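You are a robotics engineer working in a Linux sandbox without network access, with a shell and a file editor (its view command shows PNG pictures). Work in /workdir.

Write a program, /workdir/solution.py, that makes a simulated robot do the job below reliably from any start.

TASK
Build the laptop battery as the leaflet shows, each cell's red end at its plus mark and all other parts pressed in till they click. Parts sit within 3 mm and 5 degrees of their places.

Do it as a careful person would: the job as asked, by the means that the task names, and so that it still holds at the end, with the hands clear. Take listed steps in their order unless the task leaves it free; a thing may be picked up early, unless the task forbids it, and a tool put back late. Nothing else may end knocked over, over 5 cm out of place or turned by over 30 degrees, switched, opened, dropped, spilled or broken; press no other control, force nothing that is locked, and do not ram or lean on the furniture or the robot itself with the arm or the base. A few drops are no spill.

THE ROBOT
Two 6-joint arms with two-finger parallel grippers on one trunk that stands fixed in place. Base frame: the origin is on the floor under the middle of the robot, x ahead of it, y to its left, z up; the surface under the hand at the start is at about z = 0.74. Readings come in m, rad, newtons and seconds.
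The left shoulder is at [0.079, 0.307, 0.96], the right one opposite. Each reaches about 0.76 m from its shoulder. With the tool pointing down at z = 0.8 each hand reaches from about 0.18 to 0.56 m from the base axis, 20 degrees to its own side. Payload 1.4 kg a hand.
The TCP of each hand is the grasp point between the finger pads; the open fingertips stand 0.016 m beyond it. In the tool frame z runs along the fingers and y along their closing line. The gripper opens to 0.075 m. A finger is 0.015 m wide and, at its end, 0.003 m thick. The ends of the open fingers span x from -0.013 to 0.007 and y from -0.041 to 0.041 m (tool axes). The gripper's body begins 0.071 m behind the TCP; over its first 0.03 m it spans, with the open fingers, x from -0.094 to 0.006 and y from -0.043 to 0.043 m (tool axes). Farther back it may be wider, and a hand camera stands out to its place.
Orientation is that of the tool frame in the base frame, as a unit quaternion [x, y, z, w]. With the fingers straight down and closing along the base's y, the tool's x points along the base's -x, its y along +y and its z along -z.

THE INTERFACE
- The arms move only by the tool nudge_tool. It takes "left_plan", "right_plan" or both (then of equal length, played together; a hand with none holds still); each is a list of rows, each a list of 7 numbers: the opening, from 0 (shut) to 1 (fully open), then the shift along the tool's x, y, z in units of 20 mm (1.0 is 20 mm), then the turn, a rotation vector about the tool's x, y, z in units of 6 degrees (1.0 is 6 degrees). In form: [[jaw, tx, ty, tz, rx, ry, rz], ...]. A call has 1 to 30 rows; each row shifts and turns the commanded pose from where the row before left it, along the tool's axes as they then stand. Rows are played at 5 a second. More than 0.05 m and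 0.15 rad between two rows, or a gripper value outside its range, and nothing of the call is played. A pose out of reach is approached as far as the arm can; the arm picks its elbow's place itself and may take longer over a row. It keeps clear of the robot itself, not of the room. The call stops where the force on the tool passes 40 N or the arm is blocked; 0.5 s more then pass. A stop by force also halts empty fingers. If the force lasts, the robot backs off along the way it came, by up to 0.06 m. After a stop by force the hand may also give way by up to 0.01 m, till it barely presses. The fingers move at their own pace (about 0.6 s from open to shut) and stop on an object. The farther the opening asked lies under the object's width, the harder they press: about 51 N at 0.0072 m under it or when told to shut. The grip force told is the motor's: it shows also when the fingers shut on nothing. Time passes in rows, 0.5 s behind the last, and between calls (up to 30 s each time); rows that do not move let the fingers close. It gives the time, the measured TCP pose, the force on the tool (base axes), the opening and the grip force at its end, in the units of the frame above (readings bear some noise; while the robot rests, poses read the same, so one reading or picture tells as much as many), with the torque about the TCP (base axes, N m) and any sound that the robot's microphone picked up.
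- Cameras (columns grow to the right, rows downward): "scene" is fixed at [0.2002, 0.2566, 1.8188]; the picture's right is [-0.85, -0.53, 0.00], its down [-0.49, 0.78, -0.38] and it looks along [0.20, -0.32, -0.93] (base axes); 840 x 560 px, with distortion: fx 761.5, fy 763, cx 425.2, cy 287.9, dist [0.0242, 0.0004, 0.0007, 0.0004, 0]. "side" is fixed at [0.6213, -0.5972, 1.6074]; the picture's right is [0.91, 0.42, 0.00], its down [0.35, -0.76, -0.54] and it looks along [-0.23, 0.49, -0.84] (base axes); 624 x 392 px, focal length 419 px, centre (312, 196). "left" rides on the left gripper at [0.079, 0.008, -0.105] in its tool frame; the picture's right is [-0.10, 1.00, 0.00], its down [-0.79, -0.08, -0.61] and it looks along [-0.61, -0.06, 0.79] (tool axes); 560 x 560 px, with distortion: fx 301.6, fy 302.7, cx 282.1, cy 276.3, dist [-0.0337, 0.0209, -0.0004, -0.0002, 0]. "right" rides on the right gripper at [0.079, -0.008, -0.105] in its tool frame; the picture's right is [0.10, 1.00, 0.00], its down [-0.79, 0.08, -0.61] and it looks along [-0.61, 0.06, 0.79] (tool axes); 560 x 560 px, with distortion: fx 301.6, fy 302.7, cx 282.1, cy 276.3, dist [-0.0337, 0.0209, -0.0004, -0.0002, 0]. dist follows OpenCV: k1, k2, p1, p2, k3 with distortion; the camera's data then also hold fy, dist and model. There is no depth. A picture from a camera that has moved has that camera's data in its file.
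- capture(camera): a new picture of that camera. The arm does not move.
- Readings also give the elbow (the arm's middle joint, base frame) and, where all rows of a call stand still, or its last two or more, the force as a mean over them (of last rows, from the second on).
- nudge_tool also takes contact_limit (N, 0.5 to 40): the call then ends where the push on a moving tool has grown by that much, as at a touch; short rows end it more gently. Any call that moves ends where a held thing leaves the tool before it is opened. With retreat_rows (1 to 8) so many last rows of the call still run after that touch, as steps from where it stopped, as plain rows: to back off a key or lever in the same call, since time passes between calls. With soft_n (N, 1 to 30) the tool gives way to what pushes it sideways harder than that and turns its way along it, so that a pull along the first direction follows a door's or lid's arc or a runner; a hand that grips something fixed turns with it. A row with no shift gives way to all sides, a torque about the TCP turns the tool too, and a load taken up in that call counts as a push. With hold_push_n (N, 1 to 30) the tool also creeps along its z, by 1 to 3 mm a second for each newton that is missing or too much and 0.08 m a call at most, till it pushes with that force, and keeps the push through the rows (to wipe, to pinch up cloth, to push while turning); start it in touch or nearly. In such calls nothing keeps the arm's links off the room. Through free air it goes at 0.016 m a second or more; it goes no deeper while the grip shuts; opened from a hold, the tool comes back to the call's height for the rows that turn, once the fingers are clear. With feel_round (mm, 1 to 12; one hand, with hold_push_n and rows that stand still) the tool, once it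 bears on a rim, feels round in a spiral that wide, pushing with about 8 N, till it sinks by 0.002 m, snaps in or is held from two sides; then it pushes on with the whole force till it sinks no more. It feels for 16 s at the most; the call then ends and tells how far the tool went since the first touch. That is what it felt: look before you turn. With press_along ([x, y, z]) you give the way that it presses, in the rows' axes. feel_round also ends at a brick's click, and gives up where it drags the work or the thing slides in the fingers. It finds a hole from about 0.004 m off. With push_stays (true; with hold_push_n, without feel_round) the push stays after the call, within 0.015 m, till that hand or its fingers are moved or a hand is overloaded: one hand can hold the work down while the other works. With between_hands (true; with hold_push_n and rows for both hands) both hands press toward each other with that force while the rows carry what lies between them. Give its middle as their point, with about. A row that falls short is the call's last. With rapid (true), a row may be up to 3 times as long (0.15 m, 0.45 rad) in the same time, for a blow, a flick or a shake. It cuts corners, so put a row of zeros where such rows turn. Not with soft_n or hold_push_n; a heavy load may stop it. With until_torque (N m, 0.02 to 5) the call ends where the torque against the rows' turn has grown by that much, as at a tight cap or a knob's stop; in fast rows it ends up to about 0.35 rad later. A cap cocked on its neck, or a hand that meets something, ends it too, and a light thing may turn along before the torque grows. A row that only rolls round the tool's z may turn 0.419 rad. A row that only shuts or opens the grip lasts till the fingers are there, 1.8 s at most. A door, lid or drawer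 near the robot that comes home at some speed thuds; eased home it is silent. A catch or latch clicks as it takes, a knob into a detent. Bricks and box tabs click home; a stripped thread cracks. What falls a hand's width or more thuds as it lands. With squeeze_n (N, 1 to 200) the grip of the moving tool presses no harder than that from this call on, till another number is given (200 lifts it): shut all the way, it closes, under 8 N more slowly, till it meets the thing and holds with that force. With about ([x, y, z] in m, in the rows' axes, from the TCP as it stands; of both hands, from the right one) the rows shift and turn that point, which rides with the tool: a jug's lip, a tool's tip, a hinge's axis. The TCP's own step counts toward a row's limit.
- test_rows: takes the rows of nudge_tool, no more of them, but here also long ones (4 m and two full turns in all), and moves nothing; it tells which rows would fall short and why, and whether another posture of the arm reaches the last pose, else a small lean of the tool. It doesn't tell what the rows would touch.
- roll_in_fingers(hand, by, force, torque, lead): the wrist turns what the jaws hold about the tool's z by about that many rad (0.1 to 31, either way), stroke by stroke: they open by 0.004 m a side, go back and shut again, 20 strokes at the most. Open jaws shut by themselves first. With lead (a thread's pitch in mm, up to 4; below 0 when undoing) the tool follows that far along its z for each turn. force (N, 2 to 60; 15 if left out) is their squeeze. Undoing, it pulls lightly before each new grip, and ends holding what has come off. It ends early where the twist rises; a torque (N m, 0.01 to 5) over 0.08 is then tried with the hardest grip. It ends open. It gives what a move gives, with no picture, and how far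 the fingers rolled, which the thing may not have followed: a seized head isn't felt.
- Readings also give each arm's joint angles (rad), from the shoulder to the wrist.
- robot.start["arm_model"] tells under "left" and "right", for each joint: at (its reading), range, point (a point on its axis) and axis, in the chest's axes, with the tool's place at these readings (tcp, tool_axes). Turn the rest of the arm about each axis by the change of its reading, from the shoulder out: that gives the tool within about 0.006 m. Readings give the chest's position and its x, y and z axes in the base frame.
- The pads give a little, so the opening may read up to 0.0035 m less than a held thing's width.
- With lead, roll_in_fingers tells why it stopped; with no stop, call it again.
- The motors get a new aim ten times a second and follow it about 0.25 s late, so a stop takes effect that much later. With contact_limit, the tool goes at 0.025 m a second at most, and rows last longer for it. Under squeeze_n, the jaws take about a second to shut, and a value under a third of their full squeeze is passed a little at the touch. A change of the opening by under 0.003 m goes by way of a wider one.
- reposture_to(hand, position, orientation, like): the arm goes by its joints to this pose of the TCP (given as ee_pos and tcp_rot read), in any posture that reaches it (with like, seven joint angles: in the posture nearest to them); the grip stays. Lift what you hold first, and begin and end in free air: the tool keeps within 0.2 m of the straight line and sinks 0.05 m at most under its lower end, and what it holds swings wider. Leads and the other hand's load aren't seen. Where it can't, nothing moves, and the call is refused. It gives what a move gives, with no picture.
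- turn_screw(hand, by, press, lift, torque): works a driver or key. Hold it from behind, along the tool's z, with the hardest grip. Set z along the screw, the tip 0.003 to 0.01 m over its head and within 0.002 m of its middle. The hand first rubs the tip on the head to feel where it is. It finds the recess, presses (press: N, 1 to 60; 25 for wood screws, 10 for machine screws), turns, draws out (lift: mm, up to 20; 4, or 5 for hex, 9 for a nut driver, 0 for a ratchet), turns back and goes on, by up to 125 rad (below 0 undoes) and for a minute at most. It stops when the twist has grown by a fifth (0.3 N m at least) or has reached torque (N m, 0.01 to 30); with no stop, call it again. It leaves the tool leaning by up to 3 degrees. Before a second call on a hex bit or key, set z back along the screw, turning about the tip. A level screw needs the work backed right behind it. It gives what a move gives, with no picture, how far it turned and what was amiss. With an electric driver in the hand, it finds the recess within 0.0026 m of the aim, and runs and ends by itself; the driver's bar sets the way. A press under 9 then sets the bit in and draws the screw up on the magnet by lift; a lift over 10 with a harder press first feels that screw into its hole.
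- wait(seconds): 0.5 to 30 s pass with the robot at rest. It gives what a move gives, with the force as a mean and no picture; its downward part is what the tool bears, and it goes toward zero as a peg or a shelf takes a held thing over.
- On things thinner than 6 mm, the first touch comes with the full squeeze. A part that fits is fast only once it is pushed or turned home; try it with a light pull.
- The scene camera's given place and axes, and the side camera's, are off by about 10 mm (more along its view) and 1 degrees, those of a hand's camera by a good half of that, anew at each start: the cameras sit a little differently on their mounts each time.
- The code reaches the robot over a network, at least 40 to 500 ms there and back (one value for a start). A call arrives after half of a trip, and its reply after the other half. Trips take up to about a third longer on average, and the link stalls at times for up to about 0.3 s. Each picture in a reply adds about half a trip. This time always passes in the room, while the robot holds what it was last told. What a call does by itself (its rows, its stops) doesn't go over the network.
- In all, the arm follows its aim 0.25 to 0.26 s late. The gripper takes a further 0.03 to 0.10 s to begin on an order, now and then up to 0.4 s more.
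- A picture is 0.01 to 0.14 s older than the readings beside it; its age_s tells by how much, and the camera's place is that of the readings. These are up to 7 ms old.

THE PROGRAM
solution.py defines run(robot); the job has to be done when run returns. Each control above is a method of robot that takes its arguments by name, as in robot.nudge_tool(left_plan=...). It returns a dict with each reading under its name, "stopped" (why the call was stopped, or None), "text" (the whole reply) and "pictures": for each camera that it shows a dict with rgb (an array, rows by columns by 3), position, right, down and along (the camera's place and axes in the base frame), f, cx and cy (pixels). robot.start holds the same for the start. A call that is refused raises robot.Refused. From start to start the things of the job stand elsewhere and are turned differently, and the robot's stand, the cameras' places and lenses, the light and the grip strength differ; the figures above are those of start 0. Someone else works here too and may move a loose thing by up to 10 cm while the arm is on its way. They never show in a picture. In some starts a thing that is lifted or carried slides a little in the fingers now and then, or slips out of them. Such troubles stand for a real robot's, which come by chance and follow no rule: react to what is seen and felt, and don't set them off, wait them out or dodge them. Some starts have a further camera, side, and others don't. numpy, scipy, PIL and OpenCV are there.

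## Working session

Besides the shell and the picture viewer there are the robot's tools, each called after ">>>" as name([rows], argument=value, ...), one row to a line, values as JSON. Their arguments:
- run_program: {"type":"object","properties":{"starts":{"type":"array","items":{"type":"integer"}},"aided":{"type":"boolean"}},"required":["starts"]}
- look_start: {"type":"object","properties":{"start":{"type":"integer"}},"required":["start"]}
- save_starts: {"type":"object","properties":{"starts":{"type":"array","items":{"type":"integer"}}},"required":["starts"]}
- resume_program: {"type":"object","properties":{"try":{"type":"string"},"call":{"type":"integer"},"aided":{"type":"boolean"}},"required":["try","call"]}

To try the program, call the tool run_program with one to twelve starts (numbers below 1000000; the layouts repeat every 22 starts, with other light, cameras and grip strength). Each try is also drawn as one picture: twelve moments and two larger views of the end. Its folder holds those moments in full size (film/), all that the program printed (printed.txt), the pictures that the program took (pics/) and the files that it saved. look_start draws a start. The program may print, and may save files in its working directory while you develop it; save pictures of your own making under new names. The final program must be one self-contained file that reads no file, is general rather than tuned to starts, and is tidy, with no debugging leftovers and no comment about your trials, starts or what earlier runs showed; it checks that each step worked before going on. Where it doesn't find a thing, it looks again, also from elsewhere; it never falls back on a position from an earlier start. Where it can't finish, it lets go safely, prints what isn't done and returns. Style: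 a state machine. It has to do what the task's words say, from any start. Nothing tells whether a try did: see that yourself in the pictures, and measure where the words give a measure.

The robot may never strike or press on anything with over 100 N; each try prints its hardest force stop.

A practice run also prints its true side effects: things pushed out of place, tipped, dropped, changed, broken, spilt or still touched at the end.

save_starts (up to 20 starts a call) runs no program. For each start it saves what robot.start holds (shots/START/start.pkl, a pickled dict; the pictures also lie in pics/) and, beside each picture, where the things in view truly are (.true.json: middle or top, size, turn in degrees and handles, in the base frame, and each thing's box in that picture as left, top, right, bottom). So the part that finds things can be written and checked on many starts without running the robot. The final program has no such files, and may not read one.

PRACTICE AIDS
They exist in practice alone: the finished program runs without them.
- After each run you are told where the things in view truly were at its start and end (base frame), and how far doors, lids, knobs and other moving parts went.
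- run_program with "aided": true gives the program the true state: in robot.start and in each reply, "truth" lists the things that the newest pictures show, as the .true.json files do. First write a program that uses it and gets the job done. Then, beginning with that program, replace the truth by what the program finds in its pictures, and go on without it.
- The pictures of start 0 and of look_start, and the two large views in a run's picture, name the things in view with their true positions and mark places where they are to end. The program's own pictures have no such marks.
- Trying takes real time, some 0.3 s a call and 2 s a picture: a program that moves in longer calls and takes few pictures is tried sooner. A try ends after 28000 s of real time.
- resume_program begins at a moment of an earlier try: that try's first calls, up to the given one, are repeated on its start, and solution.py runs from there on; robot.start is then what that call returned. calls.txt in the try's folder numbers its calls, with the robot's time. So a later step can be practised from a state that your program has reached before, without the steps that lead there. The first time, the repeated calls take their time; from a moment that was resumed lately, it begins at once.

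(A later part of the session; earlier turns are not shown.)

View /workdir/v/seq.png

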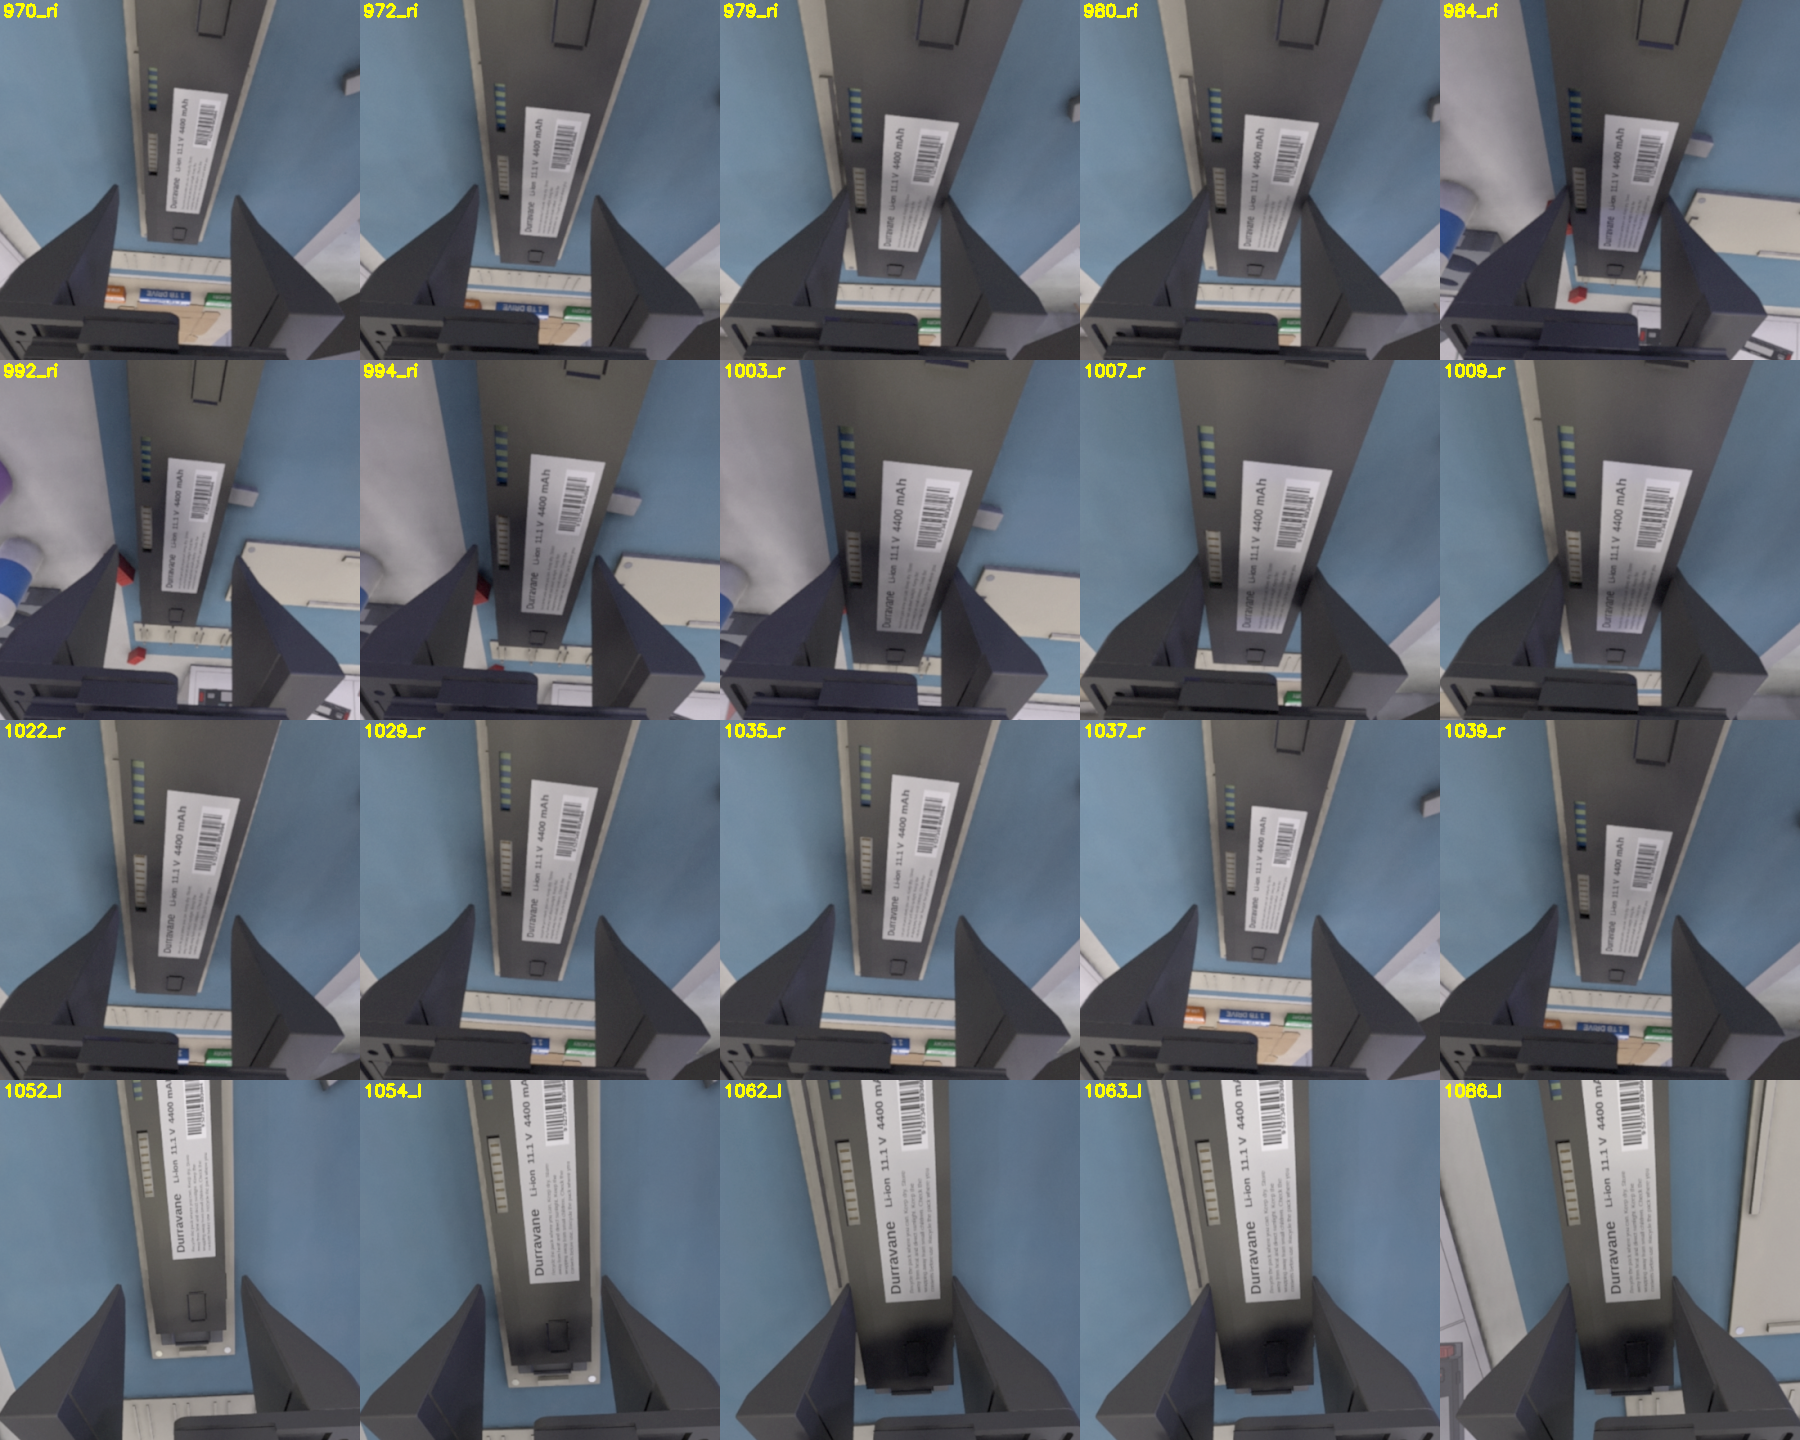

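```bash
cd /workdir; cat > t70.py <<'E'
import glob,re
from collections import Counter
C=Counter()
for d in sorted(glob.glob('/workdir/runs/0[3-6]*/log.txt')):
    L=open(d).read().split('\n'); cur=None
    for l in L:
        m=re.match(r'STATE (\w+) call (\d+) real\d+ cpu\d+ (\d+) ?(\w*)',l)
        if m:
            if m[1]=='release' and m[4]=='lid': cur=[]; at=m[2]
            elif cur is not None and m[1] in('take_back','tick_off','recover','choose'):
                s=' '.join(cur)+' > '+m[1]; C[s]+=1
                if 'pop' in s and 'tap' in s or s.count('tapped')>1 or 'pinched:snap' in s: print(d.split('/')[-2],at,s)
                cur=None
        if cur is not None:
            w=l.split()
            if not w: continue
            h=':'+l.split('HEARD ')[1].replace(' ','+') if 'HEARD' in l else ''
            if h or w[0] in('tapped','pinched'): cur.append((w[1] if w[0]=='STATE' else w[0]+(w[1] if w[0]=='tap' else ''))+h)
for k,v in C.most_common(12): print(v,k)
print([l.strip() for d in glob.glob('/workdir/runs/05*/log.txt') for l in open(d) if l.startswith('  follows')][:60])
E
python t70.py | cut -c1-1200; grep -n "class Mark" -A32 src/g_cal.py
```

```text
74 pinched tapped:snap > tick_off
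26 pinched pinched > take_back
8 pinched > take_back
2 opened:pop pinched pinched > take_back
2 opened:snap pinched pinched > take_back
1 pinched look:snap tapped > tick_off
1 pinched:pop,+pop,+pop,+pop pinched > take_back
1 pinched:pop,+pop,+pop pinched > take_back
1 pinched:pop pinched > take_back
1 pinched:pop > take_back
1 pinched:pop,+pop > take_back
1 opened:pop pinched:pop pinched > take_back
['follows 0.775 0.264', 'follows 0 0', 'follows 0 0', 'follows 0 0', 'follows 0 0', 'follows 0.773 0.162', 'follows 0 0', 'follows 0.696 0.304', 'follows 0 0', 'follows 0 0', 'follows 0 0', 'follows 0 0.2', 'follows 0 0.35', 'follows 0 0.275', 'follows 0 0.35', 'follows 0.68 0.128', 'follows 0 0', 'follows 0.832 0.259', 'follows 0 0', 'follows 0.75 0.227', 'follows 0.715 0.328', 'follows 0.706 0.145', 'follows 0.968 0.115', 'follows 0 0', 'follows 0 0', 'follows 0.781 0.186']
62:class Mark:
63-    """A thing that lies flat, in the filter: its shift and turn on its support."""
64-
65-    def __init__(self, estimate):
66-        self.estimate, self.span, self.start = estimate, estimate.add(np.zeros(3)), np.eye(4)
67-
68-    @property
69-    def pose(self):
70-        x, y, turn = self.estimate.x[self.span]
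71-        return pose(rot_z(turn) @ self.start[:3, :3], self.start[:3, 3] + (x, y, 0))
72-
73-    def put(self, T, shift, turn):
74-        self.start = T.copy()
75-        self.estimate.fade(self.span, 0.0, (shift, shift, turn))
76-
77-    def loosen(self, shift, turn):
78-        self.estimate.fade(self.span, 1.0, (shift, shift, turn))
79-
80-
81-class Calibration:
82-    """Where the tool truly is at given joint readings.
83-
84-    The rows of its values: the arm's stand, the tool's seat, and for each joint an offset, the sag under weight,
85-    the backlash, a scale error, and a remainder that holds only near the present posture."""
86-
87-    PRIOR = np.array([[3, 3, 3, 4, 4, 5], [1.5, 1.5, 1.5, 8, 8, 8], [15, 25, 25, 35, 35, 35],
88-                      [0.1, 2, 3, 15, 20, 1], [2, 2, 2, 2, 2, 2], [8, 8, 8, 8, 8, 8], [1, 1, 1.2, 2, 2, 2]]) * 1e-3
89-    MASSES = ((1, 1.2), (2, 1.0), (3, 0.45), (5, 0.9))
90-    NOISE = doubt(0.25, 0.25, 0.25, 0.1, 0.1, 0.1)
91-
92-    def __init__(self, kinematics, estimate):
93-        self.kin = k = kinematics
94-        self.estimate, self.span = estimate, estimate.add(self.PRIOR.ravel())
```

View /workdir/v/ends.png

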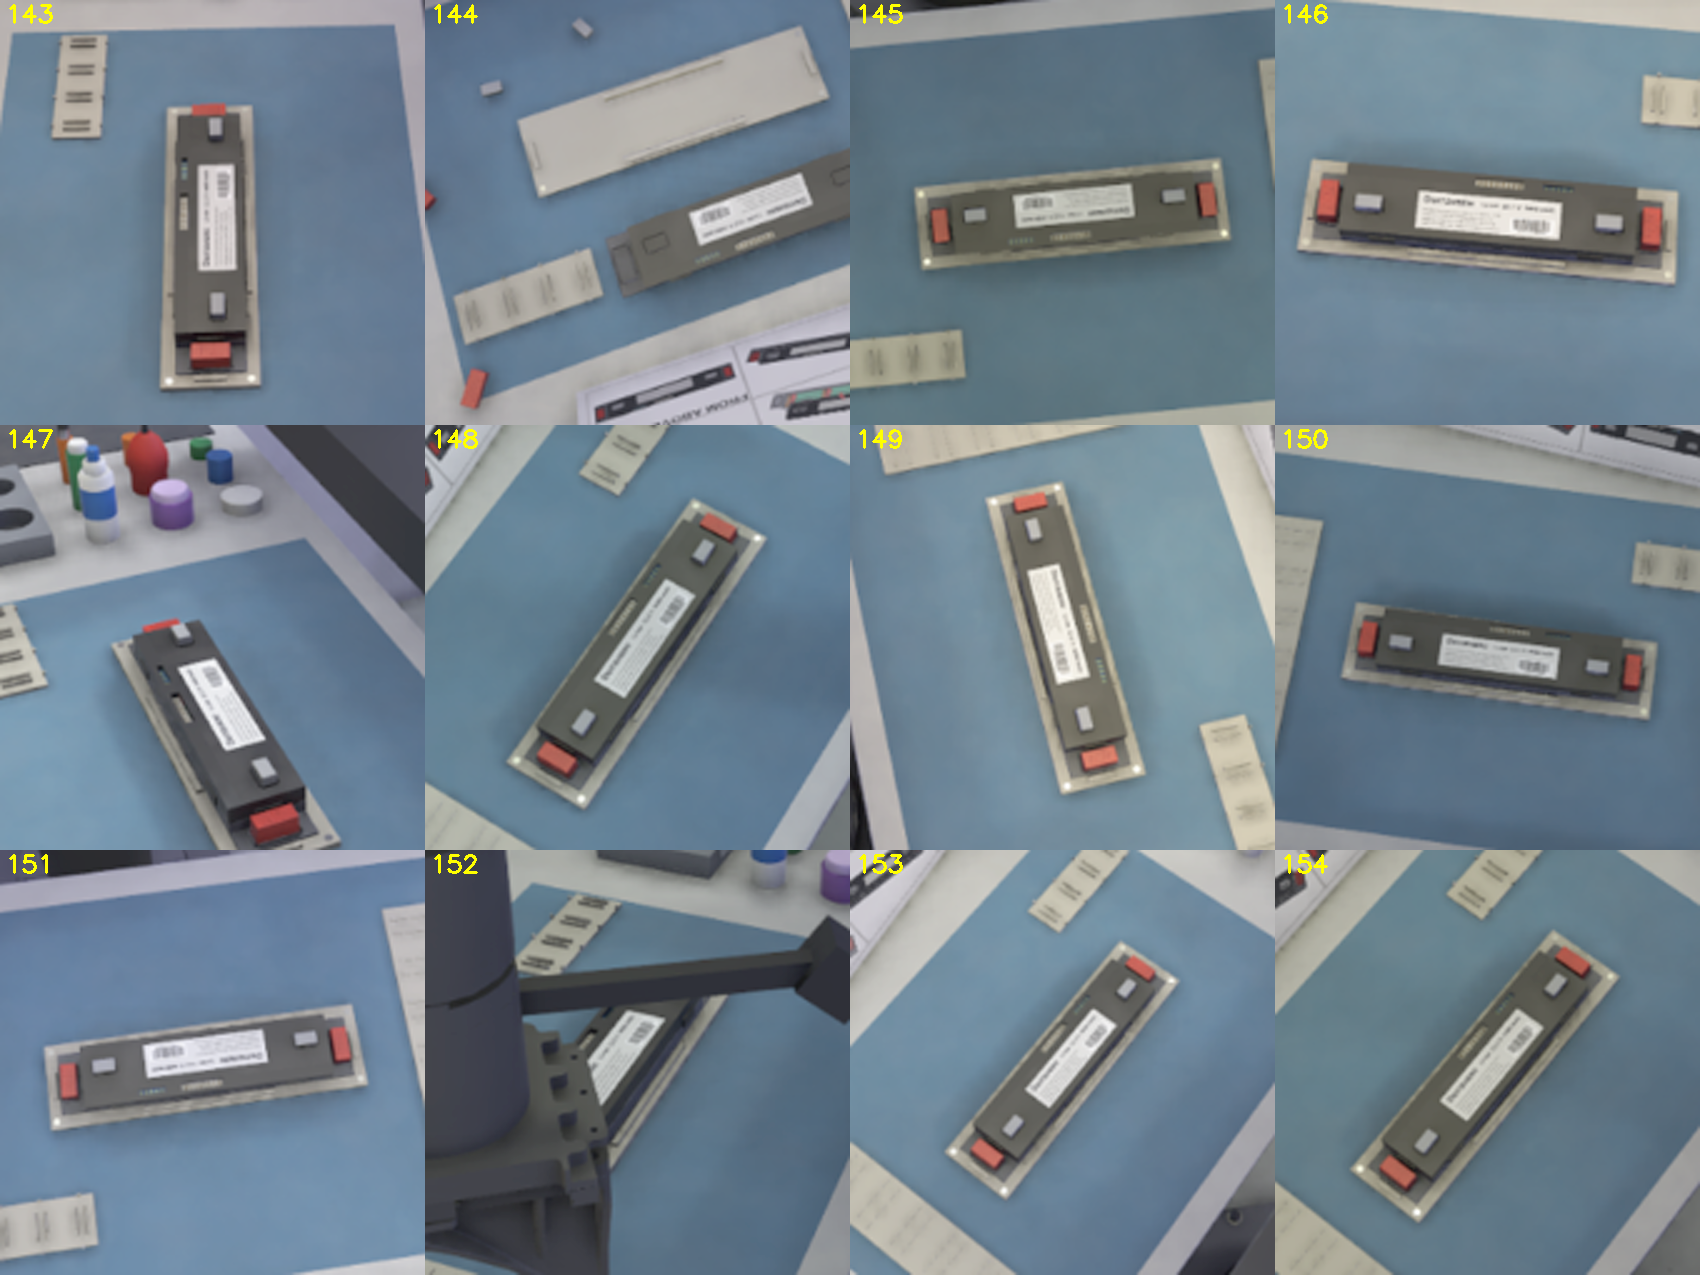

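```bash
cd /workdir; cmp solution.py final_060.py && echo same; wc -l solution.py src/*.py
```

```text
same
  2559 solution.py
   206 src/a_base.py
    70 src/b_cam.py
   211 src/c_track.py
    82 src/d_grip.py
   104 src/e_parts.py
   272 src/f_see.py
    76 src/f_table.py
   150 src/g_cal.py
   268 src/h_arm.py
   268 src/k_plan.py
   885 src/m_job.py
  5151 total
```

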